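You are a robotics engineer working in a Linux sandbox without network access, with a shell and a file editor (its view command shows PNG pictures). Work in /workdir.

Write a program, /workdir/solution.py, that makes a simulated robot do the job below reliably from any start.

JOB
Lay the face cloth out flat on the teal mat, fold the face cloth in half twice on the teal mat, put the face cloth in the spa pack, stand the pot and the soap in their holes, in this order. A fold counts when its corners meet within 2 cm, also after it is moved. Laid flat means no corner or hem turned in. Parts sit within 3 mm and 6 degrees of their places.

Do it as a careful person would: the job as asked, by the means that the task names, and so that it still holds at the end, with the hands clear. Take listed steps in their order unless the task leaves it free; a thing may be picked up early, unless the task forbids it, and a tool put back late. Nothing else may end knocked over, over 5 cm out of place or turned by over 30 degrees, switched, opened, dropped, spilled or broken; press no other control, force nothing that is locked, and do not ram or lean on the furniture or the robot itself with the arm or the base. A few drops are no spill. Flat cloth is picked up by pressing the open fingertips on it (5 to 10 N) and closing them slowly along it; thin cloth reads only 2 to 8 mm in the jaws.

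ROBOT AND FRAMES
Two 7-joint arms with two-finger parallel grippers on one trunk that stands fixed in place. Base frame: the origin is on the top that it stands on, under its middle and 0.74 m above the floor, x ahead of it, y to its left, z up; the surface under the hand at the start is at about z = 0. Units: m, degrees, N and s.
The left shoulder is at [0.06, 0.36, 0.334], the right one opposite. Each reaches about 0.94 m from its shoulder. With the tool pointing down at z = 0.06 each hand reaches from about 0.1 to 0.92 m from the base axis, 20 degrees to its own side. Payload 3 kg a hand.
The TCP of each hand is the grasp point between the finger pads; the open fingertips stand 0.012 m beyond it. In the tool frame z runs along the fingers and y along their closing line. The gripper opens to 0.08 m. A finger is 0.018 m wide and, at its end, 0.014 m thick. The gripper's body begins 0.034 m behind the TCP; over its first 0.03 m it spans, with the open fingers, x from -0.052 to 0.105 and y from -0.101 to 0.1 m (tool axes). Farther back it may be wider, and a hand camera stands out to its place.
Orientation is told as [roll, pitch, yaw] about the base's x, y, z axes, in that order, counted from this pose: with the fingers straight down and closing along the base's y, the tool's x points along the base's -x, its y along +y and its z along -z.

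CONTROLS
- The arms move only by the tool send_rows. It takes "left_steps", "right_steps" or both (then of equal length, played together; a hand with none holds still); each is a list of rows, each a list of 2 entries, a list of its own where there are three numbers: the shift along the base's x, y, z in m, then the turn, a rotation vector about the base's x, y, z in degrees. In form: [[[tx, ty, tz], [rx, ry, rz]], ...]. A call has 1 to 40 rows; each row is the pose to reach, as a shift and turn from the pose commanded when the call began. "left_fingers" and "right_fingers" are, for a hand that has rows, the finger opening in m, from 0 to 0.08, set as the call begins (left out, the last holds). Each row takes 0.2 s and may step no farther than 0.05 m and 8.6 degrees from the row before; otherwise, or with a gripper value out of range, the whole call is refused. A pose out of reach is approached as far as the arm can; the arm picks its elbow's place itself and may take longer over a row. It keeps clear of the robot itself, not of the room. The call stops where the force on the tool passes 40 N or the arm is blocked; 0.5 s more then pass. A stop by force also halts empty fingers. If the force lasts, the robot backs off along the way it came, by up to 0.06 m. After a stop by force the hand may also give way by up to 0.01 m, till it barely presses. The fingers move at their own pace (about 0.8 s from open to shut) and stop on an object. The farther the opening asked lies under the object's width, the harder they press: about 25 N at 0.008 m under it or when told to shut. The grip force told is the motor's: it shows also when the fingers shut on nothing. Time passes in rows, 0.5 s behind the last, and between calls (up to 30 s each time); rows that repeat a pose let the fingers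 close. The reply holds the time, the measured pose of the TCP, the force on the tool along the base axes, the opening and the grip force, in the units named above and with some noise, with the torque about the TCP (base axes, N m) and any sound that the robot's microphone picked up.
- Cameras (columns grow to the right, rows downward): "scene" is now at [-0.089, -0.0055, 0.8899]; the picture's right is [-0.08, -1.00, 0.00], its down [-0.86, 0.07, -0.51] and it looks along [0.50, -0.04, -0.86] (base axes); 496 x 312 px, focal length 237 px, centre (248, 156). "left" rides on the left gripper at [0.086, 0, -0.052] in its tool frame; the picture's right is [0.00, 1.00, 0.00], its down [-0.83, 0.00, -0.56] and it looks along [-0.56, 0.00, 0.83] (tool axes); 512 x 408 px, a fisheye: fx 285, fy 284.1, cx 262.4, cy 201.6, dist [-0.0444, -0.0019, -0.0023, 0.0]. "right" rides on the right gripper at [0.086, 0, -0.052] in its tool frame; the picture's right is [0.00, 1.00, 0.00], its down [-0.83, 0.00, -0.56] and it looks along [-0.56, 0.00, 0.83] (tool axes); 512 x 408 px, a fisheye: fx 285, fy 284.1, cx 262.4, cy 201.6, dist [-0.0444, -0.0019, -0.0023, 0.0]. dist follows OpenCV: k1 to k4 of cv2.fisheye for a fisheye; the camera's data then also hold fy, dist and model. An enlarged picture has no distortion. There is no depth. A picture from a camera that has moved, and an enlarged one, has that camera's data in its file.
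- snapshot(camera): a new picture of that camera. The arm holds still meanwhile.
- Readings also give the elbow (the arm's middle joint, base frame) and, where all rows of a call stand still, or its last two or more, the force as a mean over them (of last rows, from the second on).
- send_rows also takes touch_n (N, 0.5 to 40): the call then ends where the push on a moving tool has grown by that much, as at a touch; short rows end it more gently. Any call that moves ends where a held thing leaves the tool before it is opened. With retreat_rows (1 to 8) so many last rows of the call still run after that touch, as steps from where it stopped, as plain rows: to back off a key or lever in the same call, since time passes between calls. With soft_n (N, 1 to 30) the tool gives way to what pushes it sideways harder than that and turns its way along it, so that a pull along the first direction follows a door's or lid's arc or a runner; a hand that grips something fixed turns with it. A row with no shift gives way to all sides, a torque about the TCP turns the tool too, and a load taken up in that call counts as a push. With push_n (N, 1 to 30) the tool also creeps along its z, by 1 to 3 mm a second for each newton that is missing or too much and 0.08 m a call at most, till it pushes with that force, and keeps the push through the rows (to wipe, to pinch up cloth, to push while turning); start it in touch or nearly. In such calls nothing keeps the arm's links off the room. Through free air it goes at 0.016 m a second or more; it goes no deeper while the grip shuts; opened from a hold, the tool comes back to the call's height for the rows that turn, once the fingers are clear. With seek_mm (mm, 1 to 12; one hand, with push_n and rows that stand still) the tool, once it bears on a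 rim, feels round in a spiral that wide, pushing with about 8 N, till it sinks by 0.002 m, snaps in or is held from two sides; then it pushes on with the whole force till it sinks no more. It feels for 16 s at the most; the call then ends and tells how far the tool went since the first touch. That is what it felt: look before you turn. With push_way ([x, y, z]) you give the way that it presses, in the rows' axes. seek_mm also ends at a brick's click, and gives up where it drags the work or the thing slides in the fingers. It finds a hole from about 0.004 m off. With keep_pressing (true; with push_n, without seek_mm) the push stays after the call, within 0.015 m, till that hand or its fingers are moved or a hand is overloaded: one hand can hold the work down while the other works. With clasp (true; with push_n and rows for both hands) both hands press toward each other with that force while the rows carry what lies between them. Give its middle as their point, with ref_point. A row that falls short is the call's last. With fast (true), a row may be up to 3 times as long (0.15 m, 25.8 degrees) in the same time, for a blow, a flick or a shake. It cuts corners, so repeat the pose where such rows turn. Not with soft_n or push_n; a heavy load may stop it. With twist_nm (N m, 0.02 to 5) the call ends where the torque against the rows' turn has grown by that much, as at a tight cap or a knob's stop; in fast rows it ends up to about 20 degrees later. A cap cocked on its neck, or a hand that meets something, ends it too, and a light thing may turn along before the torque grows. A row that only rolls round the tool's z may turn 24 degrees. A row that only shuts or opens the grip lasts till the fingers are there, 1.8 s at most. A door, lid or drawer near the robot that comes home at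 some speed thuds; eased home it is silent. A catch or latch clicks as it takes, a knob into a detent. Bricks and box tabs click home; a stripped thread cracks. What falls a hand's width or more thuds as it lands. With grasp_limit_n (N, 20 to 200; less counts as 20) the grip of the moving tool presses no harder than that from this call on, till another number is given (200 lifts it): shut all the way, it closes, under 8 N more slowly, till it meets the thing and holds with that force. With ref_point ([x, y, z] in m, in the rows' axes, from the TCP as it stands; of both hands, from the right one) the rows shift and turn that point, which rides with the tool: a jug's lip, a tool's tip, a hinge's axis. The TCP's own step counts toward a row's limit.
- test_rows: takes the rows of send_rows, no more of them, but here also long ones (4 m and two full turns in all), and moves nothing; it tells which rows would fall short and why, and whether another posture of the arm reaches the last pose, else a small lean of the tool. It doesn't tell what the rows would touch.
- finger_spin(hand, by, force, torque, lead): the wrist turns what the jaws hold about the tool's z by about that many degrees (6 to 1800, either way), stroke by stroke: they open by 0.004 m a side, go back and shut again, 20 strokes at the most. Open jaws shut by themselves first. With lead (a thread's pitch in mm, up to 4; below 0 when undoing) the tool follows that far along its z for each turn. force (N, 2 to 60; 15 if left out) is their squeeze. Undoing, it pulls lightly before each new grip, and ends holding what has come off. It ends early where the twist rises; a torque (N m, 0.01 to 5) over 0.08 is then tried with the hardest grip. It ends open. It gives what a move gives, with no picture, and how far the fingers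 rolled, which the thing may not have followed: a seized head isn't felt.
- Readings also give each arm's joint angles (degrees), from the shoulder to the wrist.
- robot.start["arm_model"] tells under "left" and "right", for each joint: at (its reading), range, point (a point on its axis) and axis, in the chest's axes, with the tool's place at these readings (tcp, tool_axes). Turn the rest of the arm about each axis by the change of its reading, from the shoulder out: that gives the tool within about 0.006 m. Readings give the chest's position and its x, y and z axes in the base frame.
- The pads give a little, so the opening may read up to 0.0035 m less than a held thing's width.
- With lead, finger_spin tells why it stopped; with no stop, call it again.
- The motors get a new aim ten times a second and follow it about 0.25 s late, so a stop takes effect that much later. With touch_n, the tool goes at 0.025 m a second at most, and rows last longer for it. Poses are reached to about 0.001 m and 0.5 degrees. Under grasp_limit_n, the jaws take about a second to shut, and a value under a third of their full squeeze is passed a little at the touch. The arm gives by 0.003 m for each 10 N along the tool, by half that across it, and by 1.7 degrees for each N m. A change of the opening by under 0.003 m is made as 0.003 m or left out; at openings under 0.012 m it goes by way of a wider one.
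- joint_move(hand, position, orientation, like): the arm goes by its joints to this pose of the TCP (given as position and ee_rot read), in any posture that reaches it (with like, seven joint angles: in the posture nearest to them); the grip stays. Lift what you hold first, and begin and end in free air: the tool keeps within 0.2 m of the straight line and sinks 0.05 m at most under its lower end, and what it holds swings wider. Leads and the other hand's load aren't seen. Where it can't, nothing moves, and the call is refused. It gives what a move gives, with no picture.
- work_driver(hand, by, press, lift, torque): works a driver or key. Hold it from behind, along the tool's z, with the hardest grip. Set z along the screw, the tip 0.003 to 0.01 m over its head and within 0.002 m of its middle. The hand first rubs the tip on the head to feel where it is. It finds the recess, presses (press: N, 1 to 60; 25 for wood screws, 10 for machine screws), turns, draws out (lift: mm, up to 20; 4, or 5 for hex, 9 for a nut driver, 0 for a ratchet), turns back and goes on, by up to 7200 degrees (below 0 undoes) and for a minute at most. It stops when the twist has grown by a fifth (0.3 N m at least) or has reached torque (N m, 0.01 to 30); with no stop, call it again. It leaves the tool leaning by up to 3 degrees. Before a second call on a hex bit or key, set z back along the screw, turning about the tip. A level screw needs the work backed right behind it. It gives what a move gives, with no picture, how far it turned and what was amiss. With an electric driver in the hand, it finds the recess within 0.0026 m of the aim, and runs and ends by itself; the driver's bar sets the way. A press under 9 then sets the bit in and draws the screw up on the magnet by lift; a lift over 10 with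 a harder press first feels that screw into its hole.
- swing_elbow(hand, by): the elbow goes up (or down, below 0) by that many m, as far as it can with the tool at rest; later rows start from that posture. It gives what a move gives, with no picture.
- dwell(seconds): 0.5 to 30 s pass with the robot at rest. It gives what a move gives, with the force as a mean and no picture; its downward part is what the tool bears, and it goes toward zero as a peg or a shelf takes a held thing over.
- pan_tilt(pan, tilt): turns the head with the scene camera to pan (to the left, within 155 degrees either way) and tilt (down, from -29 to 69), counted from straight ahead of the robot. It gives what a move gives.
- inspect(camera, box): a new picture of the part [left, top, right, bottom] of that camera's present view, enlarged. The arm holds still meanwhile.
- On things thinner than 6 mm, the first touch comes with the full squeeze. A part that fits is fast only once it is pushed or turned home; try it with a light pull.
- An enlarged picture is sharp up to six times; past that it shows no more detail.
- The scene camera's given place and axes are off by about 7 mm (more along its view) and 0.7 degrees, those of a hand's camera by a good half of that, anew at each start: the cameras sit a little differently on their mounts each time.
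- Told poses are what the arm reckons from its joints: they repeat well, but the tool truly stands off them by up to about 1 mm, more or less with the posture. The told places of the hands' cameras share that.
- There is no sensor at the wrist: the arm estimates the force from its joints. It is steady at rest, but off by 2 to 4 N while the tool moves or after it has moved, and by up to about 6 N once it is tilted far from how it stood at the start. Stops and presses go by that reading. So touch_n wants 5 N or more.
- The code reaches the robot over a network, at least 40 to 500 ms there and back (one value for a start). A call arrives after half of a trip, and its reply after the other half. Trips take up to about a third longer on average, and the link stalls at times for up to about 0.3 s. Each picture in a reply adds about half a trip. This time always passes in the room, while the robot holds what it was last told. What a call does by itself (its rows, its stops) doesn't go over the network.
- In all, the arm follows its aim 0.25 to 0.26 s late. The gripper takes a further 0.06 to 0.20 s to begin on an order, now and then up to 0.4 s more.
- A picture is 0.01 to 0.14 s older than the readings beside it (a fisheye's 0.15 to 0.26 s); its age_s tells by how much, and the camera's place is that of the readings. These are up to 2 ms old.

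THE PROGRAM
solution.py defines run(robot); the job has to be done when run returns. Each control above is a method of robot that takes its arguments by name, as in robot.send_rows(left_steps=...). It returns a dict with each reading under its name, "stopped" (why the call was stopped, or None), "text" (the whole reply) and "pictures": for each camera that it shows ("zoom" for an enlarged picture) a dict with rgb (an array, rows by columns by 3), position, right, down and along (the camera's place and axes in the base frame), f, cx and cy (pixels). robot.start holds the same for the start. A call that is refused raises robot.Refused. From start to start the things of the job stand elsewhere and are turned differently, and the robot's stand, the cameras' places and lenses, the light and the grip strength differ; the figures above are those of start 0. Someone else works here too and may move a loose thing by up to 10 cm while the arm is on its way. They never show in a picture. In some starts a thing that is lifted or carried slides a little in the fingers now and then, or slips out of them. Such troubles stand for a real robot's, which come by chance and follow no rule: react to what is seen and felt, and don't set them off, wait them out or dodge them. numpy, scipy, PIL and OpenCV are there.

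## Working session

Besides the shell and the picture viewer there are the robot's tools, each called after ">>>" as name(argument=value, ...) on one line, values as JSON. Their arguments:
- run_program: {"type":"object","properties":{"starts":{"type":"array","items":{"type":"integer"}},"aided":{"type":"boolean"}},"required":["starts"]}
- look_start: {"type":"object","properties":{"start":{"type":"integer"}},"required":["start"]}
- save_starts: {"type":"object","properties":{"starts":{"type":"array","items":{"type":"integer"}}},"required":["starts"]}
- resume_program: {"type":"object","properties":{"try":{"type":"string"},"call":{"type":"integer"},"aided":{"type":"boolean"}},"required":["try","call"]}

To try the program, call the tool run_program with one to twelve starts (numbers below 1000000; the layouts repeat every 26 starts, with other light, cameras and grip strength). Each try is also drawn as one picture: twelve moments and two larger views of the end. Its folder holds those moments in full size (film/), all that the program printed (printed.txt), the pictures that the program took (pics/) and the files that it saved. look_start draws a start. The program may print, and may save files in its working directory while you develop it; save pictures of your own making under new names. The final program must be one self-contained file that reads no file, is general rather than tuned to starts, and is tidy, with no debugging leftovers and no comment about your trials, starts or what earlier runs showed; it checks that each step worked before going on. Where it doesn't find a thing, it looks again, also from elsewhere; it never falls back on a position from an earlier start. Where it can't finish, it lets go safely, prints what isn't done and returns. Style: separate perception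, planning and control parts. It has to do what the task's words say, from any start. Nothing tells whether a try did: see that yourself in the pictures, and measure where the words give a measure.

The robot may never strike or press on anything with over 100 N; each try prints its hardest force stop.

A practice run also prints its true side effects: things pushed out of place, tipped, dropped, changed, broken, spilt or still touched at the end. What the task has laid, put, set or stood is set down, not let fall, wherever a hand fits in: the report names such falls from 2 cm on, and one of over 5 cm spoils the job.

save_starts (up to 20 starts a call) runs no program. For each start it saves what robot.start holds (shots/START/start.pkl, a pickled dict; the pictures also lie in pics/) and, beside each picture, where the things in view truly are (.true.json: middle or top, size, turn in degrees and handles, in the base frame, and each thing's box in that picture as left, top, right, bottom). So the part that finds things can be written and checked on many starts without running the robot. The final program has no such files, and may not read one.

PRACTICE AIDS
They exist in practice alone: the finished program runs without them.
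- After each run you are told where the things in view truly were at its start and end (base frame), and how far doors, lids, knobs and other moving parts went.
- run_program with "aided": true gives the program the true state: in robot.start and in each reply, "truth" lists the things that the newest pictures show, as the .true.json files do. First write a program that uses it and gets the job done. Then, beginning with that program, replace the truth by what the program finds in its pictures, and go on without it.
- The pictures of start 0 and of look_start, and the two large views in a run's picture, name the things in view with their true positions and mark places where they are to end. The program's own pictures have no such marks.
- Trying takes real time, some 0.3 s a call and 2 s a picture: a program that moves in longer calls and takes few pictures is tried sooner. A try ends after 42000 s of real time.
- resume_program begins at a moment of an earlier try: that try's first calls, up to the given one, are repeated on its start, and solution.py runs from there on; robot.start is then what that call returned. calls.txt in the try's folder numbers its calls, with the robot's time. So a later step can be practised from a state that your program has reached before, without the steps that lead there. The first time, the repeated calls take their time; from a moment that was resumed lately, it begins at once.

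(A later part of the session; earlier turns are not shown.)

```bash
cd /workdir; cat src/parts/a_head.py src/parts/b_see.py
```

```text
"""Lay the face cloth flat, fold it twice, put it in the spa pack, then stand the pot and the soap in it."""
import itertools
from contextlib import suppress
from dataclasses import dataclass, field, replace
from functools import cached_property

import cv2
import numpy as np
from scipy.ndimage import gaussian_filter1d, map_coordinates, maximum_filter1d
from scipy.optimize import least_squares
from scipy.spatial.transform import Rotation

# Sizes of the things, in metres. The first of two lengths runs along the thing's heading.
MAT = 0.39
CLOTH = 0.30
LAYER = 0.006
TRAY, TRAY_RIM = (0.19, 0.21), 0.04
PACK, PACK_RIM = (0.286, 0.212), 0.035
BAY = (-0.038, 0.0)
INSERT_TOP, HOLE_FLOOR = 0.022, 0.008
LID = 0.009

HANDS = ('left', 'right')
SHOULDER = {'left': np.array([0.06, 0.36]), 'right': np.array([0.06, -0.36])}
WORKSPACE = ((0.12, 0.74), (-0.62, 0.72))


class Setback(Exception):
    """A step did not come off."""


# ======================================================================================
# Plane geometry
# ======================================================================================

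def unit(degrees):
    return np.array([np.cos(np.radians(degrees)), np.sin(np.radians(degrees))])


def heading(vector):
    return float(np.degrees(np.arctan2(vector[1], vector[0])))


def length(vector):
    return float(np.linalg.norm(vector))


def direction(vector):
    return np.asarray(vector, float) / max(length(vector), 1e-9)


def left_of(vector):
    return np.array([-vector[1], vector[0]])


def nearest_turn(angle, target, period=360):
    """The angle, changed by whole periods to lie nearest to the target."""
    return target + (angle - target + period / 2) % period - period / 2


def raised(points, z):
    points = np.asarray(points, float)
    return np.concatenate([points, np.broadcast_to(z, points.shape[:-1])[..., None]], -1)


@dataclass(frozen=True)
class Frame:
    """Where a thing stands, how it is turned, and the height of its foot."""
    centre: np.ndarray
    yaw: float = 0.0
    z: float = 0.0

    @property
    def axes(self):
        return np.array([unit(self.yaw), unit(self.yaw + 90)])

    def world(self, local):
        return self.centre + np.asarray(local, float) @ self.axes

    def local(self, world):
        return (np.asarray(world, float) - self.centre) @ self.axes.T

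    def covers(self, point, size):
        return bool((np.abs(self.local(point)) < np.asarray(size) / 2).all())


def clearance(point, obstacles):
    return float(np.linalg.norm(obstacles - point, axis=1).min())


def box_corners(size):
    return np.array([(1, 1), (-1, 1), (-1, -1), (1, -1)]) * np.asarray(size) / 2


def box_outline(size, at=(0, 0), margin=0.003, step=0.003):
    """Points along the sides of a rectangle, and their outward normals."""
    points, normals = [], []
    corners = box_corners(size) + at
    for a, b in zip(corners, np.roll(corners, -1, 0)):
        along = np.arange(margin, length(b - a) - margin + 1e-9, step)
        points += [a + direction(b - a) * s for s in along]
        normals += [-left_of(direction(b - a))] * len(along)
    return np.array(points), np.array(normals)


def round_outline(diameter, at=(0, 0)):
    normals = np.array([unit(angle) for angle in range(0, 360, 6)])
    return normals * diameter / 2 + at, normals


def enclosing_box(points):
    """The smallest rectangle round the points, as a frame along its longer side, and its size."""
    centre, size, angle = cv2.minAreaRect(np.asarray(points, np.float32) * 1000)
    if size[0] < size[1]:
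        size, angle = size[::-1], angle + 90
    return Frame(np.array(centre) / 1000, angle), np.array(size) / 1000


@dataclass(frozen=True)
class Part:
    """A thing that is to stand in a hole of the pack. The jaw line, from the pack's heading, has room there."""
    name: str
    colour: str
    size: tuple
    height: float
    hole: tuple
    hole_size: tuple
    jaw_line: float

    @property
    def is_round(self):
        return self.size[0] == self.size[1]

    def outline(self):
        return round_outline(self.size[0]) if self.is_round else box_outline(self.size, step=0.002)

    def hole_outline(self):
        if self.is_round:
            return round_outline(self.hole_size[0], self.hole)
        return box_outline(self.hole_size, self.hole, step=0.002)


POT = Part('pot', 'blue', (0.035, 0.035), 0.032, (0.1033, -0.0516), (0.039, 0.039), 90)
SOAP = Part('soap', 'yellow', (0.033, 0.085), 0.027, (0.1033, 0.036), (0.037, 0.089), 0)


# ======================================================================================
# Perception
# ======================================================================================

@dataclass
class Camera:
    """What has been learnt about a camera: its colour cast and its shift and turn on its mount."""
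    cast: np.ndarray = None
    mount: np.ndarray = field(default_factory=lambda: np.zeros(6))


class Grid:
    """A level raster over the table; columns run along x and rows along y."""

    def __init__(self, xs, ys, cell):
        self.cell = cell
        self.xy = np.stack(np.meshgrid(np.arange(*xs, cell), np.arange(*ys, cell)), -1)

    @classmethod
    def around(cls, centre, half, cell):
        return cls(centre[0] + np.array([-half, half]), centre[1] + np.array([-half, half]), cell)

    def world(self, pixels):
        return self.xy[0, 0] + np.asarray(pixels, float) * self.cell

    def blobs(self, mask, least_area):
        """The outlines (counter-clockwise) and areas of the mask's patches, the largest first."""
        contours = cv2.findContours(mask.astype(np.uint8), cv2.RETR_EXTERNAL, cv2.CHAIN_APPROX_NONE)[0]
        found = [(self.world(c[::-1, 0]), cv2.contourArea(c) * self.cell ** 2) for c in contours]
        return sorted((blob for blob in found if blob[1] >= least_area), key=lambda blob: -blob[1])


TABLE = Grid(*WORKSPACE, 0.002)


class View:
    """One picture, with the means to look up what it shows at points of the base frame."""

    def __init__(self, picture, camera, wrist=None):
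        self.picture, self.camera, self.wrist = picture, camera, wrist
        self.rgb = np.asarray(picture['rgb'], np.float32)
        if camera.cast is None:
            camera.cast = self.colour_cast()

    def pose(self, mount=None):
        """The camera's place and its axes (as rows), put right for how it sits on its mount."""
        mount = self.camera.mount if mount is None else mount
        place = np.array(self.picture['position'], float)
        axes = np.array([self.picture[name] for name in ('right', 'down', 'along')], float)
        if self.wrist is None:
            return place, axes
        return place + self.wrist.apply(mount[:3]), Rotation.from_rotvec(self.wrist.apply(mount[3:])).apply(axes)

    @property
    def place(self):
        return self.pose()[0]

    def project(self, points):
        place, axes = self.pose()
        x, y, z = np.moveaxis((points - place) @ axes.T, -1, 0)
        lens = self.picture
        if lens.get('model') == 'fisheye':
            radius = np.hypot(x, y) + 1e-12
            angle = np.arctan2(radius, z)
            scale = angle * (1 + sum(k * angle ** (2 * i + 2) for i, k in enumerate(lens['dist']))) / radius
        else:
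            scale = 1 / np.maximum(z, 1e-6)
        return np.stack([lens['cx'] + lens['f'] * x * scale, lens['cy'] + lens.get('fy', lens['f']) * y * scale], -1)

    def sees(self, points):
        """Which points lie in the picture and clear of the hand's own fingers."""
        pixels = self.project(points)
        seen = ((pixels > 2) & (pixels < np.array(self.rgb.shape[1::-1]) - 2)).all(-1)
        if self.wrist is not None:
            rays = (points - self.place) @ self.wrist.as_matrix()
            seen &= rays[..., 0] < -1.15 * rays[..., 2]
            if self.picture.get('model') == 'fisheye':
                seen &= np.linalg.norm(pixels - (self.picture['cx'], self.picture['cy']), axis=-1) < 270
        return seen

    def sample(self, image, points):
        pixels = self.project(points) - 0.5
        return map_coordinates(image, [pixels[..., 1], pixels[..., 0]], order=1, mode='nearest')

    @cached_property
    def logs(self):
        return np.log(cv2.GaussianBlur(self.rgb, (0, 0), 0.7) + 8)

    def colour_cast(self):
        """The tint of the grey table top."""
        points = raised(TABLE.xy[::4, ::4].reshape(-1, 2), 0)
        points = points[self.sees(points)]
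        logs = np.stack([self.sample(self.logs[..., i], points) for i in range(3)], -1)
        tints = (logs[:, [0, 2]] - logs[:, [1]])[(logs[:, 1] > np.log(70)) & (logs.max(1) < np.log(255))]
        cast = np.zeros(2)
        for radius in (0.2, 0.12, 0.06):
            near = tints[np.linalg.norm(tints - cast, axis=1) < radius]
            cast = np.median(near, 0) if len(near) else cast
        return cast

    @cached_property
    def light(self):
        return self.logs.mean(-1)

    @cached_property
    def red(self):
        return self.logs[..., 0] - self.logs[..., 1] - self.camera.cast[0]

    @cached_property
    def blue(self):
        return self.logs[..., 2] - self.logs[..., 1] - self.camera.cast[1]

    def shows(self, colour, points):
        """Which points show the given colour."""
        red, blue = self.sample(self.red, points), self.sample(self.blue, points)
        tests = {
            'pink': lambda: (red > 0.14) & (blue > -0.12),
            'teal': lambda: (red < -0.16) & (blue > -0.08),
            'green': lambda: (red < -0.04) & (blue < -0.13),
            'yellow': lambda: (red > 0.05) & (blue < -0.4),
            'blue': lambda: (blue > 0.15) & (blue + red > 0.05),
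            'grey': lambda: np.hypot(red, blue) < 0.1,
        }
        return tests[colour]()

    def mask(self, colour, grid, z):
        points = raised(grid.xy, z)
        return self.shows(colour, points) & self.sees(points)

    def steps(self, image, points, normals, reach):
        """How far along each level normal the image falls off most steeply, and by how much."""
        offsets = np.linspace(-reach, reach, 41)
        profiles = self.sample(image, points[:, None] + offsets[None, :, None] * raised(normals, 0)[:, None])
        pixel = np.median(np.linalg.norm(points - self.place, axis=1)) / self.picture['f']
        spread = max(0.8 * pixel / (offsets[1] - offsets[0]), 1.0)
        fall = -gaussian_filter1d(profiles, spread, axis=1, order=1, mode='nearest')
        rows, best = np.arange(len(points)), fall[:, 1:-1].argmax(1) + 1
        before, peak, after = fall[rows, best - 1], fall[rows, best], fall[rows, best + 1]
        fraction = np.clip(0.5 * (before - after) / np.minimum(before - 2 * peak + after, -1e-9), -1, 1)
        strength = np.where((peak >= before) & (peak >= after), peak * spread * 2.5, 0)
        return offsets[best] + fraction * (offsets[1] - offsets[0]), strength


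def tidy(mask, opening=3, closing=3):
    mask = cv2.morphologyEx(mask.astype(np.uint8), cv2.MORPH_OPEN, np.ones((opening, opening), np.uint8))
    return cv2.morphologyEx(mask, cv2.MORPH_CLOSE, np.ones((closing, closing), np.uint8))


# ---- the mat, and the hand cameras by it ----

def find_mat(view):
    for outline, area in TABLE.blobs(tidy(view.mask('teal', TABLE, 0), 5), 0.5 * MAT ** 2):
        frame, size = enclosing_box(outline)
        if np.abs(size - MAT).max() < 0.04:
            return Frame(frame.centre, nearest_turn(frame.yaw, 0, 90))
    return None


def mat_edge_rays(view, mat, reach):
    """Rays to the mat's edge in the camera's axes, and the edge's normals in the mat's axes."""
    local, normals = box_outline((MAT, MAT), margin=0.012, step=0.006)
    points, outward = raised(mat.world(local), 0), normals @ mat.axes
    offsets, strength = view.steps(-view.logs[..., 0], points, outward, reach)
    points = points + raised(outward * offsets[:, None], 0)
    aside = raised(outward * 0.005, 0)
    good = (strength > 0.15) & view.sees(points + aside) & view.shows('teal', points - aside)
    good &= view.shows('grey', points + aside)
    place, axes = view.pose()
    return (points[good] - place) @ axes.T, normals[good]


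def calibrate(views, mat):
    """Fit the mat's place and the cameras' seats to the mat's edges; the cameras are updated."""
    cameras = list({id(view.camera): view.camera for view in views}.values())
    slots = [3 + 6 * [id(camera) for camera in cameras].index(id(view.camera)) for view in views]
    doubt = np.tile([0.004] * 3 + [0.007] * 3, len(cameras))
    state = np.concatenate([mat.centre, [np.radians(mat.yaw)], *[camera.mount for camera in cameras]])
    for reach in (0.02, 0.006, 0.003):
        edges = [mat_edge_rays(view, mat, reach) for view in views]

        def misfit(state):
            frame, misses = Frame(state[:2], np.degrees(state[2])), []
            for view, slot, (rays, normals) in zip(views, slots, edges):
                place, axes = view.pose(state[slot:slot + 6])
                rays = rays @ axes
                hits = place[:2] - rays[:, :2] * place[2] / rays[:, 2:]
                misses.append(((frame.local(hits) * normals).sum(1) - MAT / 2) / 0.0006)
            return np.concatenate(misses + [state[3:] / doubt])

        state = least_squares(misfit, state, loss='soft_l1' if reach > 0.01 else 'cauchy', x_scale=0.005).x
        mat = Frame(state[:2], np.degrees(state[2]))
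        for view, slot in zip(views, slots):
            view.camera.mount = state[slot:slot + 6]
    misses = misfit(state)[:-len(doubt)]
    return mat if np.sum(np.abs(misses) < 2) > 40 * len(views) else None


# ---- rigid things ----

@dataclass
class Edge:
    """The outline of a block or a hole between two heights; its image is high inside and low outside."""
    outline: tuple
    low: float
    high: float
    image: callable
    hollow: bool = False

    def trace(self, view, frame, reach):
        """The outline's points that the view shows: where they belong, their normals, and the rays' ends."""
        local, normals = self.outline
        points, outward = frame.world(local), normals @ frame.axes
        wall_shows = (((view.place[:2] - points) * outward).sum(1) > 0) != self.hollow
        points = raised(points, frame.z + np.where(wall_shows, self.low, self.high))
        offsets, strength = view.steps(self.image(view), points, outward, reach)
        found = strength > max(0.08, 0.3 * np.percentile(strength, 75))
        ends = points[found] + raised(outward * offsets[:, None], 0)[found]
        towards = view.place - ends
        return local[found], normals[found], ends[:, :2], towards[:, :2] / towards[:, 2:]


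def fit_frame(views, frame, edge, reaches, turn=True, lift=False):
    """Move the frame till the edge matches the pictures; gives it and the share of the edge that fits."""
    for reach in reaches:
        local, normals, ends, slopes = map(np.concatenate, zip(*[edge.trace(view, frame, reach) for view in views]))
        if len(local) < 12:
            return frame, 0.0

        def moved(change):
            return Frame(frame.centre + change[:2], frame.yaw + turn * change[2] * 1000, frame.z + lift * change[3])

        def misfit(change):
            seen = moved(change).local(ends + slopes * lift * change[3])
            return np.append(((seen - local) * normals).sum(1) - change[4], change[2:] * (0.01, 0.05, 1 + 3 * lift))

        fit = least_squares(misfit, np.zeros(5), loss='cauchy', f_scale=reach / 5, x_scale=0.001)
        frame = moved(fit.x)
    return frame, float(np.sum(np.abs(fit.fun[:-3]) < 0.0012) / (len(views) * len(edge.outline[0])))


def match_rim(grid, image, size, yaws):
    """The frame in which a rectangle's outline covers the highest mean of the image, and that mean."""
    half = int(length(size) / 2 / grid.cell) + 2
    image = np.pad(image.astype(np.float32), half)
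    outline = box_outline(size, margin=0.012, step=grid.cell)[0]
    best = (None, -np.inf)
    for yaw in yaws:
        stencil = np.zeros((2 * half + 1,) * 2, np.float32)
        columns, rows = np.rint(Frame(np.zeros(2), yaw).world(outline) / grid.cell + half).astype(int).T
        stencil[rows, columns] = 1
        _, score, _, spot = cv2.minMaxLoc(cv2.matchTemplate(image, stencil / stencil.sum(), cv2.TM_CCORR))
        if score > best[1]:
            best = (Frame(grid.world(spot), float(yaw)), score)
    return best


def find_tray(view, near):
    """The tray by its bright rim, headed to the left."""
    grid = Grid.around(near, 0.24, 0.002)
    points = raised(grid.xy, TRAY_RIM - 0.001)
    light = cv2.GaussianBlur(view.sample(view.light, points), (0, 0), 0.8)
    ridge = np.minimum(cv2.morphologyEx(light, cv2.MORPH_TOPHAT, np.ones((7, 7), np.uint8)), 0.2) * view.sees(points)
    frame, score = match_rim(grid, ridge, np.array(TRAY) - 0.004, np.arange(0, 180, 1.5))
    return frame if score > 0.07 else None


def find_pack(view):
    """The pack by its green walls, headed towards its end with the holes."""
    green = view.mask('green', TABLE, PACK_RIM - 0.004).astype(np.float32)
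    frame, score = match_rim(TABLE, cv2.GaussianBlur(green, (0, 0), 1.5), np.array(PACK) - 0.005, range(0, 180, 3))
    if score < 0.3:
        return None
    end = np.array([(x, y) for x in (0.075, 0.128) for y in np.linspace(-0.08, 0.08, 17)])
    teal = [view.shows('teal', raised(frame.world(end * sign), INSERT_TOP)).mean() for sign in (1, -1)]
    return Frame(frame.centre, frame.yaw + 180 * (teal[1] > teal[0])) if max(teal) > 0.25 else None


def hole_edge(part):
    return Edge(part.hole_outline(), HOLE_FLOOR, INSERT_TOP, lambda view: view.light, hollow=True)


def fit_pack(view, pack):
    """The pack's frame from a picture taken above it."""
    rim = Edge(box_outline(PACK, margin=0.01), 0, PACK_RIM, lambda view: -view.blue)
    pack, share = fit_frame([view], pack, rim, (0.012, 0.005, 0.003))
    return pack if share > 0.4 else None


def fit_hole(view, pack, part):
    """The pack's frame, put right so that the part's hole lies where a close picture shows it."""
    pack, share = fit_frame([view], pack, hole_edge(part), (0.007, 0.003, 0.002), turn=not part.is_round)
    return pack if share > 0.6 else None


def spot_part(view, part, z):
    """The part's rough frame, from the patches of its colour taken to lie at that height."""
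    mask = view.mask(part.colour, TABLE, z)
    spread = cv2.dilate(mask.astype(np.uint8), np.ones((int(0.7 * max(part.size) / TABLE.cell),) * 2, np.uint8))
    count, labels = cv2.connectedComponents(spread)
    patches = sorted((TABLE.xy[mask & (labels == label)] for label in range(1, count)), key=len, reverse=True)
    for patch in patches:
        frame, size = enclosing_box(patch)
        if len(patch) * TABLE.cell ** 2 > 0.15 * np.prod(part.size) and size[0] < max(part.size) + 0.05:
            return Frame(frame.centre, frame.yaw - 90, z - part.height)
    return None


def fit_part(views, part, frame, lift=False):
    """The frame of the upright part, and the share of its outline that fits."""
    if part.is_round:
        edge = Edge(part.outline(), part.height - LID, part.height, lambda view: view.blue - 0.5 * view.light)
    else:
        edge = Edge(part.outline(), 0, part.height, lambda view: -view.blue)
    return fit_frame(views, frame, edge, (0.009, 0.005, 0.003, 0.002), not part.is_round, lift)
```

```bash
cd /workdir; cat src/parts/c_cloth.py src/parts/d_plan.py
```

```text
# ---- the cloth ----

@dataclass
class Corner:
    point: np.ndarray
    angle: float
    index: int


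class Outline:
    """The cloth's outline from above: evenly spaced points, counter-clockwise."""
    STEP = 0.001

    def __init__(self, points, area):
        ring = gaussian_filter1d(points, 1.5, axis=0, mode='wrap')
        ring = np.vstack([ring, ring[:1]])
        way = np.concatenate([[0], np.cumsum(np.linalg.norm(np.diff(ring, axis=0), axis=1))])
        self.points = np.stack([np.interp(np.arange(0, way[-1], self.STEP), way, ring[:, i]) for i in (0, 1)], 1)
        self.area = area
        self.box, self.size = enclosing_box(self.points)

    def stretch(self, first, last):
        return self.points[np.arange(first, last + 1) % len(self.points)]

    def between(self, a, b):
        return self.stretch(a.index, a.index + (b.index - a.index) % len(self.points))

    def line(self, first, last):
        points = self.stretch(first, last)
        along = np.linalg.svd(points - points.mean(0))[2][0]
        return points.mean(0), along * np.sign(along @ (points[-1] - points[0]))

    @cached_property
    def corners(self):
        """The sharp outward bends, each where the lines of its two hems cross."""
        ahead = np.roll(self.points, -22, 0) - self.points
        behind = self.points - np.roll(self.points, 22, 0)
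        bend = (np.degrees(np.arctan2(*ahead.T[::-1]) - np.arctan2(*behind.T[::-1])) + 150) % 360 - 150
        peaks = (bend > 40) & (bend >= maximum_filter1d(bend, 51, mode='wrap'))
        corners = []
        for i in np.flatnonzero(peaks):
            (p, into), (q, out) = self.line(i - 30, i - 6), self.line(i + 6, i + 30)
            crossing = p + into * np.linalg.lstsq(np.stack([into, -out], 1), q - p, rcond=None)[0][0]
            point = crossing if length(crossing - self.points[i]) < 0.006 else self.points[i]
            corners.append(Corner(point, 180 - (heading(out) - heading(into)) % 360, i))
        return corners

    def bulge(self, a, b):
        """How far the outline strays from the straight line between two corners."""
        return float(np.abs((self.between(a, b) - a.point) @ left_of(direction(b.point - a.point))).max())

    def ripple(self, a, b):
        """The size of the worst small kink in the hem between two corners."""
        hem = self.between(a, b)[8:-8] @ left_of(direction(b.point - a.point))
        return float(np.abs(hem - gaussian_filter1d(hem, 10, mode='nearest'))[8:-8].max()) if len(hem) > 30 else 0.0

    def depth(self, point):
        """How far inside the outline the point lies."""
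        return cv2.pointPolygonTest(np.float32(self.points * 1000), (point * 1000).tolist(), True) / 1000

    def reach(self, point, way, width=0.009):
        """How far the cloth extends from the point along a direction, within a lane of that half-width."""
        lane = self.points[np.abs((self.points - point) @ left_of(way)) < width]
        along = (lane - point) @ way
        return float(np.median(along[along > along.max() - 0.012])) if len(lane) else 0.0


def find_cloth(views, z, grid=TABLE):
    """The outline of what all views that see a point take for cloth there, at that height."""
    points = raised(grid.xy, z)
    seen = np.array([view.sees(points) for view in views])
    pink = np.array([view.shows('pink', points) for view in views])
    blobs = grid.blobs(tidy((pink | ~seen).all(0) & seen.any(0), 5), 0.05 * CLOTH ** 2)
    return Outline(*blobs[0]) if blobs else None


def cloth_in_tray(view, tray):
    outline = find_cloth([view], TRAY_RIM / 2, Grid.around(tray.centre, 0.24, 0.002))
    return outline if outline and tray.covers(outline.box.centre, TRAY) else None


def flat_corners(outline, slack=0.0):
    """The four corners, counter-clockwise, if the outline is that of the whole cloth lying flat."""
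    corners = sorted(outline.corners, key=lambda corner: corner.angle)[:4]
    corners.sort(key=lambda corner: corner.index)
    if len(corners) < 4 or outline.area < 0.96 * CLOTH ** 2:
        return None
    for a, b in zip(corners, corners[1:] + corners[:1]):
        if abs(length(a.point - b.point) - CLOTH) > 0.0095 + slack or not 68 < a.angle < 100:
            return None
        if outline.bulge(a, b) > 0.016 or outline.ripple(a, b) > 0.002:
            return None
    return np.array([corner.point for corner in corners])


@dataclass
class Stack:
    """Folded cloth. Its frame's x points from the first crease to the hems, and its y along that crease."""
    outline: Outline
    frame: Frame
    views: list
    top: float

    @classmethod
    def seen(cls, views, near, yaw, layers):
        outline = find_cloth(views, (layers - 1) * LAYER + 0.002, Grid.around(near, 0.24, 0.001))
        if outline is None:
            return None
        frame = Frame(outline.box.centre, nearest_turn(outline.box.yaw, yaw, 90))
        return cls(outline, frame, views, layers * LAYER - 0.001)

    def extent(self, axis, sign, lane):
        """How far the cloth reaches from the middle along one of its axes, in the lane at that offset."""
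        start = self.frame.centre + self.frame.axes[1 - axis] * lane
        return self.outline.reach(start, self.frame.axes[axis] * sign, 0.006)

    def tip(self, side):
        """How far any layer reaches along the frame's axes, at the hems' corner on that side."""
        local = self.frame.local(self.outline.points) * (1, side)
        return local[local.sum(1) > local.sum(1).max() - 0.025].max(0) * (1, side)

    def ledge(self, axis, sign, lanes):
        """How far lower layers stick out from under the top one on that side, in those lanes."""
        way, aside = self.frame.axes[axis] * sign, self.frame.axes[1 - axis]
        rim = np.array([self.frame.centre + aside * lane + way * self.extent(axis, sign, lane) for lane in lanes])
        view = min(self.views, key=lambda view: length(view.place[:2] - rim.mean(0)))
        middle = raised(rim - way * 0.0185, self.top)
        offsets, strength = view.steps(view.light, middle, np.tile(way, (len(rim), 1)), 0.0155)
        found = strength > 0.045
        return 0.0185 - float(np.median(offsets[found])) if found.mean() > 0.5 else 0.0


def check_strip(strip):
    """The cloth must be folded in half, hem on hem."""
    widths = [strip.extent(0, 1, lane) + strip.extent(0, -1, lane) for lane in (-0.12, 0.12)]
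    if strip.outline.area > 0.545 * CLOTH ** 2 or not 0.29 < strip.outline.size[0] < 0.33 or max(widths) > 0.158:
        raise Setback('the corners do not meet after the first fold')


def check_square(square):
    """The cloth must be folded in four, corner on corner."""
    if square.outline.size[0] > 0.19:
        raise Setback('the corners do not meet after the second fold')


def check_in_bay(square, pack):
    bay = Frame(pack.world(BAY), pack.yaw)
    if np.abs(bay.local(square.outline.points)).max() > 0.11:
        raise Setback('the cloth does not lie within the bay')


# ======================================================================================
# Planning. A pose is (x, y, z, yaw, pitch, roll); a waypoint maps hands to poses; a path lists waypoints.
# ======================================================================================

SAFE_HEIGHT = 0.10
FINGERTIP = 0.012
GRIP_HEIGHT = 0.0275
CARRY_HEIGHT = 0.046
X, Y = np.eye(2)


def pose(xy, z, yaw, pitch=0.0, roll=0.0):
    return np.array([*xy, z, yaw, pitch, roll])


PARKED = {'left': pose((0.44, 0.62), 0.29, 0), 'right': pose((0.56, -0.48), 0.29, 20)}


def solo(hand, *poses):
    return [{hand: each} for each in poses]


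def at_height(waypoint, z):
    return {hand: np.array([*each[:2], z, *each[3:]]) for hand, each in waypoint.items()}


def at_least(waypoint, z):
    return {hand: np.array([*each[:2], max(each[2], z), *each[3:]]) for hand, each in waypoint.items()}


def natural_yaw(hand, xy, yaw, period=360):
    """The yaw, changed by whole periods to lie nearest to the middle of the wrist's range at that place."""
    return nearest_turn(yaw, heading(xy - SHOULDER[hand]) + (-45 if hand == 'left' else 45), period)


def abreast(middle, gap, z, line=90.0):
    """Both hands side by side on a line, closing across it, with their cameras outward."""
    half = unit(line) * gap / 2
    return {'left': pose(middle + half, z, line - 180), 'right': pose(middle - half, z, line)}


def overhead(point, z, yaw, pitch=25):
    """The pose that puts the hand's camera above the point."""
    return pose(point + unit(yaw) * (unit(pitch) @ (0.086, -0.052)), z, yaw, pitch)


def interpolate(path, step, turn):
    """The path's waypoints after the first, filled in so that no hand steps or turns by more than that."""
    dense = []
    for a, b in zip(path, path[1:]):
        count = max(max(length((b[h] - a[h])[:3]) / step, np.abs(b[h] - a[h])[3:].sum() / turn) for h in a)
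        count = int(np.ceil(count - 0.01))
        dense += [{h: a[h] + (b[h] - a[h]) * (i + 1) / count for h in a} for i in range(count)]
    return dense or path[-1:]


def orientation(each):
    return Rotation.from_euler('xyz', each[:2:-1], degrees=True)


def as_rows(waypoints, start):
    """The waypoints as the robot takes them: shifts and turns from the start."""
    return {f'{hand}_steps': [[(way[hand] - first)[:3].tolist(),
                               (orientation(way[hand]) * orientation(first).inv()).as_rotvec(degrees=True).tolist()]
                              for way in waypoints] for hand, first in start.items()}


# ---- the tray ----

def clearing_shift(tray, site):
    """A push, nearly square to the tray's left wall, that leaves the cloth room round the site."""
    way = unit(np.clip(-73, tray.yaw - 198, tray.yaw - 162))
    rim = tray.world(box_outline(TRAY)[0]) - site + X * 0.02
    pushes = np.arange(0, 0.2, 0.002)
    return way * next((push for push in pushes if (np.abs(rim + way * push) > (0.21, 0.192)).any(1).all()), 0.2)


def shove_path(tray, shift):
    """Open fingers, flat against the tray's left wall from outside or from inside, move it by the shift."""
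    out = tray.axes[0] * -np.sign(shift @ tray.axes[0])
    touch, shift = tray.world((TRAY[0] / 2 - 0.002, 0)) + out * 0.011, shift - out * 0.004
    return solo('left', *[pose(xy, 0.028, tray.yaw - 180)
                          for xy in (touch + out * 0.018, touch, touch + shift, touch + shift + out * 0.015)])


def tray_grip(tray, outline, side):
    """The spot on the cloth's corner in the tray's left near (side 1) or left far (side -1) angle."""
    points = np.minimum(tray.local(outline.points) * (1, side), np.array(TRAY) / 2)
    corner = points[np.argmax(points.sum(1))]
    return tray.world(np.minimum(corner - (0.022, 0.018), (0.046, 0.083)) * (1, side))


def aside_of(grip, other):
    """Where the left hand takes its corner, to make room for the right hand at the other one."""
    way = left_of(direction(other - SHOULDER['right']))
    return grip + way * max(0.06, 0.19 - (grip - SHOULDER['right']) @ way)


# ---- laying the cloth out ----

@dataclass
class Hold:
    """Two spots at which to take the cloth, near the ends of what is taken for a hem."""
    left: np.ndarray
    right: np.ndarray
    inward: np.ndarray
    is_hem: bool

    @property
    def waypoint(self):
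        span = self.left - self.right
        return abreast((self.left + self.right) / 2, length(span), 0, nearest_turn(heading(span), 90))

    @property
    def laying_way(self):
        """1 if the held hem is to end at the mat's far side, -1 at its near side."""
        return np.sign(self.inward @ left_of(self.left - self.right))


def spot_on_cloth(outline, ideal, jaw_line, opening):
    """The spot nearest to the ideal one at which both fingertips stand on the cloth."""
    tips = Frame(np.zeros(2), heading(jaw_line)).world(box_corners((opening, 0.018)))
    for shift in sorted(Grid.around(np.zeros(2), 0.04, 0.002).xy.reshape(-1, 2), key=length):
        if all(outline.depth(ideal + shift + tip) > 0.001 for tip in tips):
            return ideal + shift
    return ideal


def holds(outline, opening, avoid, jitter):
    """Ways to take the cloth by two corners, those most like the ends of one hem first."""
    rated = []
    for a, b in itertools.permutations(outline.corners, 2):
        span = b.point - a.point
        inward = left_of(direction(span))
        if not 0.19 < length(span) < 0.37 or (outline.box.centre - a.point) @ inward < 0:
            continue
        flaw = (abs(a.angle - 88) + abs(b.angle - 88)) / 25 + abs(length(span) - CLOTH) / 0.02
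        flaw += min(outline.bulge(a, b) / 0.015, 3)
        cost = flaw + 2 * abs(direction(span)[0]) + jitter()
        cost += 1.5 * sum(length(corner.point - spot) < 0.06 for corner in (a, b) for spot in avoid)
        rated.append((cost, flaw, a.point, b.point, inward))
    for _, flaw, a, b, inward in sorted(rated, key=lambda entry: entry[0]):
        along, inset = direction(b - a) * 0.016, inward * (0.003 + opening / 2)
        spots = [spot_on_cloth(outline, ideal, inward, opening) for ideal in (a + along + inset, b - along + inset)]
        if length(spots[0] - spots[1]) > 0.185:
            yield Hold(*sorted(spots, key=heading, reverse=True), inward, flaw < 2)


def lifting_path(hold, site):
    """Peel the cloth up by its held hem till it hangs at the side of the mat where the laying begins."""
    span, middle = hold.left - hold.right, (hold.left + hold.right) / 2
    line = nearest_turn(heading(span), 90)
    return [abreast(middle, length(span), 0.06, line), abreast(middle + hold.inward * 0.15, length(span), 0.25, line),
            abreast(site - X * hold.laying_way * 0.2, length(span), 0.33)]


def laying_path(site, way, gap, inset, release):
    """Draw the hanging cloth over the mat, lowering it, so that it comes to lie round the site."""
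    end = site + X * way * (CLOTH / 2 - inset - 0.012 - (release - 0.05) / 2)
    return [abreast(end - X * way * back, gap, z)
            for back, z in ((0.31, 0.33), (0.30, 0.29), (0.05, release + 0.013), (0, release))]


def loose_spots(outline, opening, jitter):
    """Spots at which one hand may take the cloth, far corners first."""
    middle = outline.box.centre
    for tip in sorted((corner.point for corner in outline.corners), key=lambda point: -point[0] - jitter()):
        inward = direction(middle - tip)
        yield spot_on_cloth(outline, tip + inward * (0.015 + opening / 2), inward, opening), inward
    for inward in (X, Y):
        yield spot_on_cloth(outline, middle, inward, opening), inward


def within_reach(hand, xy, z):
    """The point, drawn towards the shoulder as far as a hand that points down at that height needs."""
    away = xy - SHOULDER[hand]
    return SHOULDER[hand] + direction(away) * min(length(away), 0.075 + np.sqrt(0.70 ** 2 - (z - 0.127) ** 2))


def draping_path(hand, start, site):
    """Let the cloth hang from one hand and draw it out on the mat."""
    yaw = natural_yaw(hand, site, start[3], 180)
    stations = (((start[:2] + site) / 2, 0.42), (site + X * 0.15, 0.45), (site + X * 0.15, 0.34), (site - X * 0.13, 0.05))
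    return solo(hand, pose(within_reach(hand, start[:2], 0.26), max(start[2], 0.26), start[3]),
                *[pose(within_reach(hand, xy, z), z, yaw) for xy, z in stations])


# ---- folding and stowing it ----

def square_frame(corners):
    sides = np.roll(corners, -1, 0) - corners
    return Frame(corners.mean(0), np.mean([nearest_turn(heading(side), 0, 90) for side in sides]))


def skew(corners):
    """How far the near hem of the flat cloth lies to the left of the far one."""
    left, right = (corners[np.argsort(-side * corners[:, 1])[:2]] for side in (1, -1))
    along = direction(left.sum(0) - right.sum(0))
    return np.mean([np.sign(b[0] - a[0]) * (a - b) @ along for a, b in (left, right)])


def first_fold(outline, corners, site, way, side):
    """Lift the cloth by the middles of its side hems and lay it down double, its hems facing that way along x."""
    frame = square_frame(corners)
    local = frame.local(corners)
    grips = []
    for hand in (1, -1):
        middle = frame.world(local[local[:, 1] * hand > 0].mean(0) - hand * np.array([side * 0.003, 0.018]))
        out = frame.axes[1] * hand
        grips.append(middle - out * max(0.012 - outline.reach(middle, out), 0))
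    grip = Hold(*grips, X, True).waypoint
    hung, *lay = [abreast(site + X * way * ahead, length(grips[0] - grips[1]), z)
                  for ahead, z in ((0.13, 0.175), (0.10, 0.15), (-0.03, 0.041), (-0.06, 0.026))]
    return grip, [at_height(grip, 0.10), at_height(grip, 0.17), hung], lay


def second_fold(strip, side, opening, back=0.06, over=0.004, short=0.02, drift=0.006):
    """Take both layers at that end of the strip and turn them over onto its other end."""
    inset = over + opening / 2
    start = strip.frame.world(strip.tip(side) - (back, side * inset))
    end = strip.frame.world(strip.tip(-side) + (drift - back, side * (inset + opening / 2 + short)))
    arc = ((0, 0), (0.03, 0.04), (0.25, 0.09), (0.5, 0.11), (0.75, 0.095), (0.95, 0.06), (1, 0.045))
    yaw = nearest_turn(strip.frame.yaw, 0, 180)
    grip, *path = solo('left', *[pose(start + (end - start) * share, z, yaw) for share, z in arc])
    return grip, path


def stowing(square, side, pack, along, inset, slew):
    """Take all layers beside the second crease, which is on that side, and draw them in over the pack's far wall."""
    frame, crease = square.frame, square.extent(1, side, 0)
    start, yaw = frame.world((along, side * (crease - inset))), frame.yaw - 90 * (1 + side)
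    peeled = start - frame.axes[1] * side * 0.06
    bay = Frame(pack.world(BAY), nearest_turn(pack.yaw, 0, 90))
    more = 0.042 - inset
    stations = ((0.138, 1, 0.175), (0.138, 1, 0.125 + more + along * 0.3), (0.09, 1, 0.108 + more / 2), (0.045, 1, 0.083),
                (-more / 2, 0.4, 0.058 - min(more, 0) * 0.7), (inset - 0.066 + min(more, 0) * 0.5, 0, 0.043 - min(more, 0) * 0.7),
                (inset - 0.066, 0, 0.033), (inset - 0.078, 0, 0.033))
    over, *draw, release = [pose(bay.world((x, side * (along * 0.5 + slew * share))), z, bay.yaw - 90) for x, share, z in stations]
    grip, *carry = solo('left', pose(start, 0, yaw), pose(start + (peeled - start) / 6, 0.06, yaw), pose(peeled, 0.12, yaw),
                        pose(peeled, 0.175, yaw), over)
    return grip, carry, solo('left', *draw), release[:2] - draw[-1][:2], bay.yaw + side * 90


# ---- the pot and the soap ----

def seating_yaw(pack, part):
    return natural_yaw('left', pack.world(part.hole), pack.yaw + part.jaw_line - 90, 180)


def grasping_yaws(hand, part, frame, obstacles, opening, liked):
    """The two yaws at which the fingers fit best round the part, the one that points outward first."""
    def merit(yaw):
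        tips = frame.centre + np.outer((1, -1), unit(yaw + 90)) * (opening / 2 + 0.007)
        return min(*(clearance(tip, obstacles) for tip in tips), 0.024) - abs(yaw - liked) * 1e-5

    yaw = max(liked + np.arange(-90, 90, 10), key=merit) if part.is_round else frame.yaw - 90
    yaw = nearest_turn(yaw, heading(frame.centre - SHOULDER[hand]), 180)
    return yaw, yaw + 180


def grasping_path(hand, frame, yaw):
    """The close look from above, the last look on the way down, and the grasp."""
    return solo(hand, overhead(frame.centre, frame.z + SAFE_HEIGHT, yaw), pose(frame.centre, frame.z + 0.06, yaw),
                pose(frame.centre, frame.z + GRIP_HEIGHT, yaw))


def carrying_path(hand, places, first_yaw, yaw):
    yaws = [first_yaw] + [yaw] * (len(places) - 1)
    return solo(hand, *[pose(xy, CARRY_HEIGHT + GRIP_HEIGHT, yaw) for xy, yaw in zip(places, yaws)])


def way_to_hole(pack, part, start):
    """Places on the way to the part's hole that keep it from passing over the cloth or the other hole."""
    side = np.sign(pack.local(start)[1]) * 0.165
    if pack.covers(start, PACK):
        detour = []
    elif side * part.hole[1] > 0:
        detour = [(part.hole[0], side)]
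    else:
        detour = [(0.185, side), (0.185, part.hole[1])]
    return [start, *pack.world([*detour, part.hole])]
```

```bash
cd /workdir; cat src/parts/e_arms.py
```

```text
# ======================================================================================
# Control
# ======================================================================================

class Arms:
    """The robot, led by paths."""

    def __init__(self, robot):
        self.robot, self.state = robot, dict(robot.start)
        self.cameras = {name: Camera() for name in ('scene', *HANDS)}
        self.at_rest = True

    def call(self, control, **arguments):
        try:
            reply = getattr(self.robot, control)(**arguments)
        except self.robot.Refused as refusal:
            raise Setback(f'{control} was refused: {refusal}') from refusal
        self.state.update(reply)
        return reply

    def pose(self, hand):
        position, (roll, pitch, yaw) = np.array(self.state[f'{hand}_position']), self.state[f'{hand}_ee_rot']
        return np.array([*position, natural_yaw(hand, position[:2], yaw), pitch, roll])

    def where(self, hands):
        return {hand: self.pose(hand) for hand in hands}

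    def width(self, hand):
        return self.state[f'{hand}_width']

    def holds(self, hand):
        return self.width(hand) > 0.0018 and self.state[f'{hand}_grip_force'] > 4

    def look(self, camera):
        """A picture, taken once the arms have come to rest."""
        if not self.at_rest:
            self.call('dwell', seconds=0.5)
            self.at_rest = True
        picture = self.call('snapshot', camera=camera)['pictures'][camera]
        return View(picture, self.cameras[camera], orientation(self.pose(camera)) if camera in HANDS else None)

    def enlarge(self, hand, view, points):
        """A sharper picture of the part of the hand's present view that shows the points."""
        pixels = np.clip(view.project(points), 0, np.array(view.rgb.shape[1::-1]) - 1).astype(int)
        box = [*pixels.min(0).tolist(), *pixels.max(0).tolist()]
        return View(self.call('inspect', camera=hand, box=box)['pictures']['zoom'], view.camera, view.wrist)

    def fill_in(self, path, step, turn):
        path = [{hand: np.array([*each[:3], natural_yaw(hand, each[:2], each[3]), *each[4:]])
                 for hand, each in waypoint.items()} for waypoint in path]
        return interpolate([self.where(path[0]), *path], step, turn)

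    def can_follow(self, path):
        rows = as_rows(self.fill_in(path, 0.15, 40)[:40], self.where(path[0]))
        return 'fall short' not in self.call('test_rows', **rows)['text']

    def send(self, waypoints, opening=None, **options):
        """One call's worth of waypoints; tells whether the call ended early, at a touch that was asked for."""
        rows = as_rows(waypoints, self.where(waypoints[0]))
        fingers = {} if opening is None else {f'{hand}_fingers': float(opening) for hand in waypoints[0]}
        self.at_rest = False
        reason = self.call('send_rows', **rows, **fingers, **options)['stopped']
        if reason and ('left the tool' in reason or not {'touch_n', 'seek_mm'} & set(options)):
            raise Setback(reason)
        return bool(reason)

    def move(self, path, step=0.04, opening=None, **options):
        """Follow the path; tells whether a touch ended the move."""
        waypoints = self.fill_in(path, step, 8)
        for first in range(0, len(waypoints), 40):
            batch = waypoints[first:first + 40]
            if self.send(batch, None if first else opening, **options):
                return True
            if any(length((self.pose(hand) - goal)[:3]) > 0.012 for hand, goal in batch[-1].items()):
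                raise Setback('a pose is out of reach')
        return False

    def stay(self, hands, rows=1, opening=None, **options):
        return self.send([self.where(hands)] * rows, opening, **options)

    def route(self, goal):
        return [at_least(self.where(goal), SAFE_HEIGHT), at_least(goal, SAFE_HEIGHT), goal]

    def carry(self, path, step=0.04):
        """Follow the path with something in every hand that moves."""
        self.move(path, step)
        if not all(map(self.holds, path[0])):
            raise Setback('the fingers lost their hold')

    def unwind(self, hand):
        """Park the hand with the arm in a posture like its first one."""
        with suppress(Setback):
            self.move([at_least(self.where([hand]), 0.2)])
        x, y, z, yaw, pitch, roll = PARKED[hand].tolist()
        self.at_rest = False
        self.call('joint_move', hand=hand, position=[x, y, z], orientation=[roll, pitch, yaw],
                  like=list(self.robot.start[f'{hand}_joint angles']))

    def travel(self, goal, opening=None):
        """Go there by way of a safe height; an arm that gets stuck sets out again from a better posture."""
        try:
            self.move(self.route(goal), 0.045, opening)
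        except Setback:
            for hand in goal:
                self.unwind(hand)
            self.move(self.route(goal), 0.045, opening)

    def park(self, hands=HANDS):
        away = {hand: PARKED[hand] for hand in hands if length((self.pose(hand) - PARKED[hand])[:3]) > 0.02}
        if away:
            self.travel(away)

    def make_way_for(self, hands):
        self.park([hand for hand in HANDS if hand not in hands])

    def visit(self, hand, goal, opening=None):
        """One hand goes there, with the other one out of its way."""
        self.make_way_for([hand])
        self.travel({hand: goal}, opening)

    def feel_down(self, hands, floor):
        """Go straight down till the hands touch something or reach the floor; tells whether they touched."""
        return self.move([at_height(self.where(hands), floor)], 0.01, touch_n=6)

    def shift(self, hands, by, step=0.02, opening=None):
        self.move([{hand: each + (*by, 0, 0, 0) for hand, each in self.where(hands).items()}], step, opening)

    def rise(self, hands, by):
        self.shift(hands, (0, 0, by))

    def gather(self, hands, push):
        """Press the open fingertips on the cloth below and close them along it."""
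        self.feel_down(hands, FINGERTIP + 0.003)
        for _ in range(4):
            before = self.where(hands)
            self.stay(hands, 3, push_n=push)
            if all(before[hand][2] - self.pose(hand)[2] < 0.004 for hand in hands):
                break
        if any(self.pose(hand)[2] > FINGERTIP + 0.027 for hand in hands):
            raise Setback('something hard is under the fingers')
        self.stay(hands, 1, 0, push_n=push)
        stalled = [hand for hand in hands if self.state[f'{hand}_grip_force'] < 12]
        if stalled:
            self.rise(stalled, 0.002)
            self.stay(stalled, 2, 0)

    def pinch(self, grip, opening, push=8, least=0.0025, inward=None):
        """Pinch up that much cloth. Given a point to move towards, a hand that misses tries again, wider."""
        self.travel(at_height(grip, 0.065), opening)
        hands = list(grip)
        for retries in range(0 if inward is None else 2, -1, -1):
            self.gather(hands, push)
            hands = [hand for hand in hands if self.width(hand) < least]
            if not hands:
                return
            self.stay(hands, 1, opening)
            self.rise(hands, 0.025)
            if retries:
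                opening += 0.012
                self.move([{hand: each + (*direction(inward - each[:2]) * 0.011, 0, 0, 0, 0)
                            for hand, each in self.where(hands).items()}], opening=opening)
        self.stay(list(grip), 1, opening)
        raise Setback('the fingers caught too little of the cloth')

    def unpinch(self, hand, opening, shift, push=7):
        """Press the held cloth down and spread it again with the opening fingers, moving on by the shift."""
        self.stay([hand], 1, push_n=push)
        here = self.pose(hand)
        self.send(solo(hand, *[here + (*shift * share, 0, 0, 0, 0) for share in (0, 0.33, 0.67, 1, 1)]), opening, push_n=push)
        self.rise([hand], 0.04)


class Lookout:
    """Takes the cameras to where they can find and measure things."""

    def __init__(self, arms):
        self.arms = arms
        self.mat = None
        self.last_seen = {}

    def wide_views(self):
        """Views of the table from one place after another."""
        yield self.arms.look('scene')
        self.arms.park()
        yield self.arms.look('scene')
        for hand, places in (('left', ((0.42, 0.30), (0.52, 0.50), (0.50, 0.0))), ('right', ((0.42, -0.33),))):
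            for place in places:
                self.arms.visit(hand, overhead(np.array(place), 0.33, 0))
                yield self.arms.look(hand)

    def locate(self, name, spot, measure):
        """Measure the thing where it was last seen, else wherever a wide view spots it."""
        for guess in itertools.chain([self.last_seen.get(name)], map(spot, self.wide_views())):
            found = None if guess is None else measure(guess)
            if found is not None:
                self.last_seen[name] = found
                return found
        raise Setback(f'the {name} is nowhere to be seen')

    def above(self, point, z=0.25):
        hand = 'left' if point[1] > self.mat.centre[1] - 0.15 else 'right'
        self.arms.visit(hand, overhead(point, z, 0 if hand == 'left' else 90))
        return self.arms.look(hand)

    def both_above(self, point, yaw=90, pitch=0):
        self.arms.travel({hand: pose(point + Y * side * 0.145, 0.29, -side * yaw, pitch)
                          for hand, side in zip(HANDS, (1, -1))})
        return [self.arms.look(hand) for hand in HANDS]

    def survey(self):
        """Find the mat, and by its edges how the hands' cameras sit."""
        def measure(mat):
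            views = self.both_above(mat.centre + X * 0.06, 0, 15)
            views += self.both_above(mat.centre, 90) + self.both_above(mat.centre, 170)
            return calibrate(views, mat)

        self.mat = self.locate('mat', find_mat, measure)

    @staticmethod
    def home_in(guess, look, spot):
        """Look at the guess till what is spotted lies there; gives its frame, or None, and the last view."""
        for _ in range(3):
            view = look(guess.centre)
            found = spot(view, guess.centre)
            if found is None or length(found.centre - guess.centre) < 0.04:
                return found, view
            guess = found
        return None, view

    def pack(self):
        def measure(guess):
            pack, view = self.home_in(guess, self.above, lambda view, _: find_pack(view))
            return pack and fit_pack(view, pack)

        return self.locate('pack', find_pack, measure)

    def tray(self):
        """The tray's frame, and the cloth's outline if it lies in there. From afar, the cloth marks the tray."""
        cloth = None

        def spot(view):
            outline = find_cloth([view], TRAY_RIM / 2)
            return outline and outline.box

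        def measure(guess):
            nonlocal cloth
            tray, view = self.home_in(guess, self.above, find_tray)
            cloth = tray and cloth_in_tray(view, tray)
            return tray

        return self.locate('tray', spot, measure), cloth

    def cloth(self, near):
        """The cloth's outline, and the views that it comes from."""
        views = self.both_above(near)
        seen = find_cloth(views, LAYER)
        if seen is None or length(seen.box.centre - near) > 0.15:
            views = []
            for view in self.wide_views():
                seen = find_cloth([view], 3 * LAYER)
                if seen is not None:
                    views = [self.above(seen.box.centre, 0.3)]
                    break
        outline = views and find_cloth(views, LAYER - 0.001, Grid.around(seen.box.centre, 0.26, 0.001))
        if not outline:
            raise Setback('the cloth is nowhere to be seen')
        return outline, views

    def stack(self, near, yaw, layers):
        """The folded cloth, from straight above."""
        for _ in range(3):
            self.arms.visit('left', overhead(near + X * 0.01, 0.19, -170, 20))
            stack = Stack.seen([self.arms.look('left')], near, yaw, layers)
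            if stack is None:
                break
            if length(stack.frame.centre - near) < 0.04:
                return stack
            near = stack.frame.centre
        raise Setback('the folded cloth is not where it was left')

    def corners(self, stack, hands):
        """Sharp views of the stack's corners at the given hands' sides: from above, then from outside."""
        frame, views = stack.frame, {hand: [] for hand in hands}
        self.arms.make_way_for(hands)
        for lean in (0, 0.055):
            self.arms.travel({hand: overhead(frame.world(stack.tip(side) + np.array([1, side]) * (lean - 0.005)),
                                             0.15, -170 if hand == 'left' else 170, 20) for hand, side in hands.items()})
            for hand, side in hands.items():
                patch = frame.world(stack.tip(side) - np.array([1, side]) * 0.02 + box_corners((0.08, 0.08)))
                views[hand].append(self.arms.enlarge(hand, self.arms.look(hand), raised(patch, stack.top / 2)))
        return views

    def close_up(self, point, yaw):
        self.arms.visit('left', overhead(point, SAFE_HEIGHT, yaw))
        return self.arms.look('left')

    def hole(self, pack, part):
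        """The pack's frame as it best tells the part's hole."""
        view = self.close_up(pack.world(part.hole), seating_yaw(pack, part))
        return fit_hole(view, pack, part) or pack

    def part(self, part):
        """Where the part stands, from two views that also tell the height of its foot."""
        def spot(view, _=None):
            return spot_part(view, part, part.height)

        def look(point, aside=-0.06):
            hand = 'left' if length(point - SHOULDER['left']) > 0.24 else 'right'
            yaw = heading(point - SHOULDER[hand])
            self.arms.visit(hand, overhead(point + unit(yaw + 90) * aside, 0.15, yaw))
            return self.arms.look(hand)

        def measure(guess):
            guess, view = self.home_in(guess, look, spot)
            if guess is None:
                return None
            views = [view, look(guess.centre, 0.06)]
            starts = [spot_part(view, part, z + part.height) for z in (0, HOLE_FLOOR, INSERT_TOP)]
            fits = [fit_part(views, part, start or guess, lift=True) for start in starts]
            frame, share = max(fits, key=lambda fit: fit[1])
            return frame if share > 0.45 else None

        return self.locate(part.name, spot, measure)

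    def held(self, hand, part):
        """Where the part sits in the hand, from the grasp point, along and across the jaws."""
        x, y, z, yaw = self.arms.pose(hand)[:4]
        jaws = Frame(np.array([x, y]), yaw)
        frame, share = fit_part([self.arms.look(hand)], part, Frame(jaws.centre, yaw + 90, z - GRIP_HEIGHT), True)
        return jaws.local(frame.centre) if share > 0.5 else None
```

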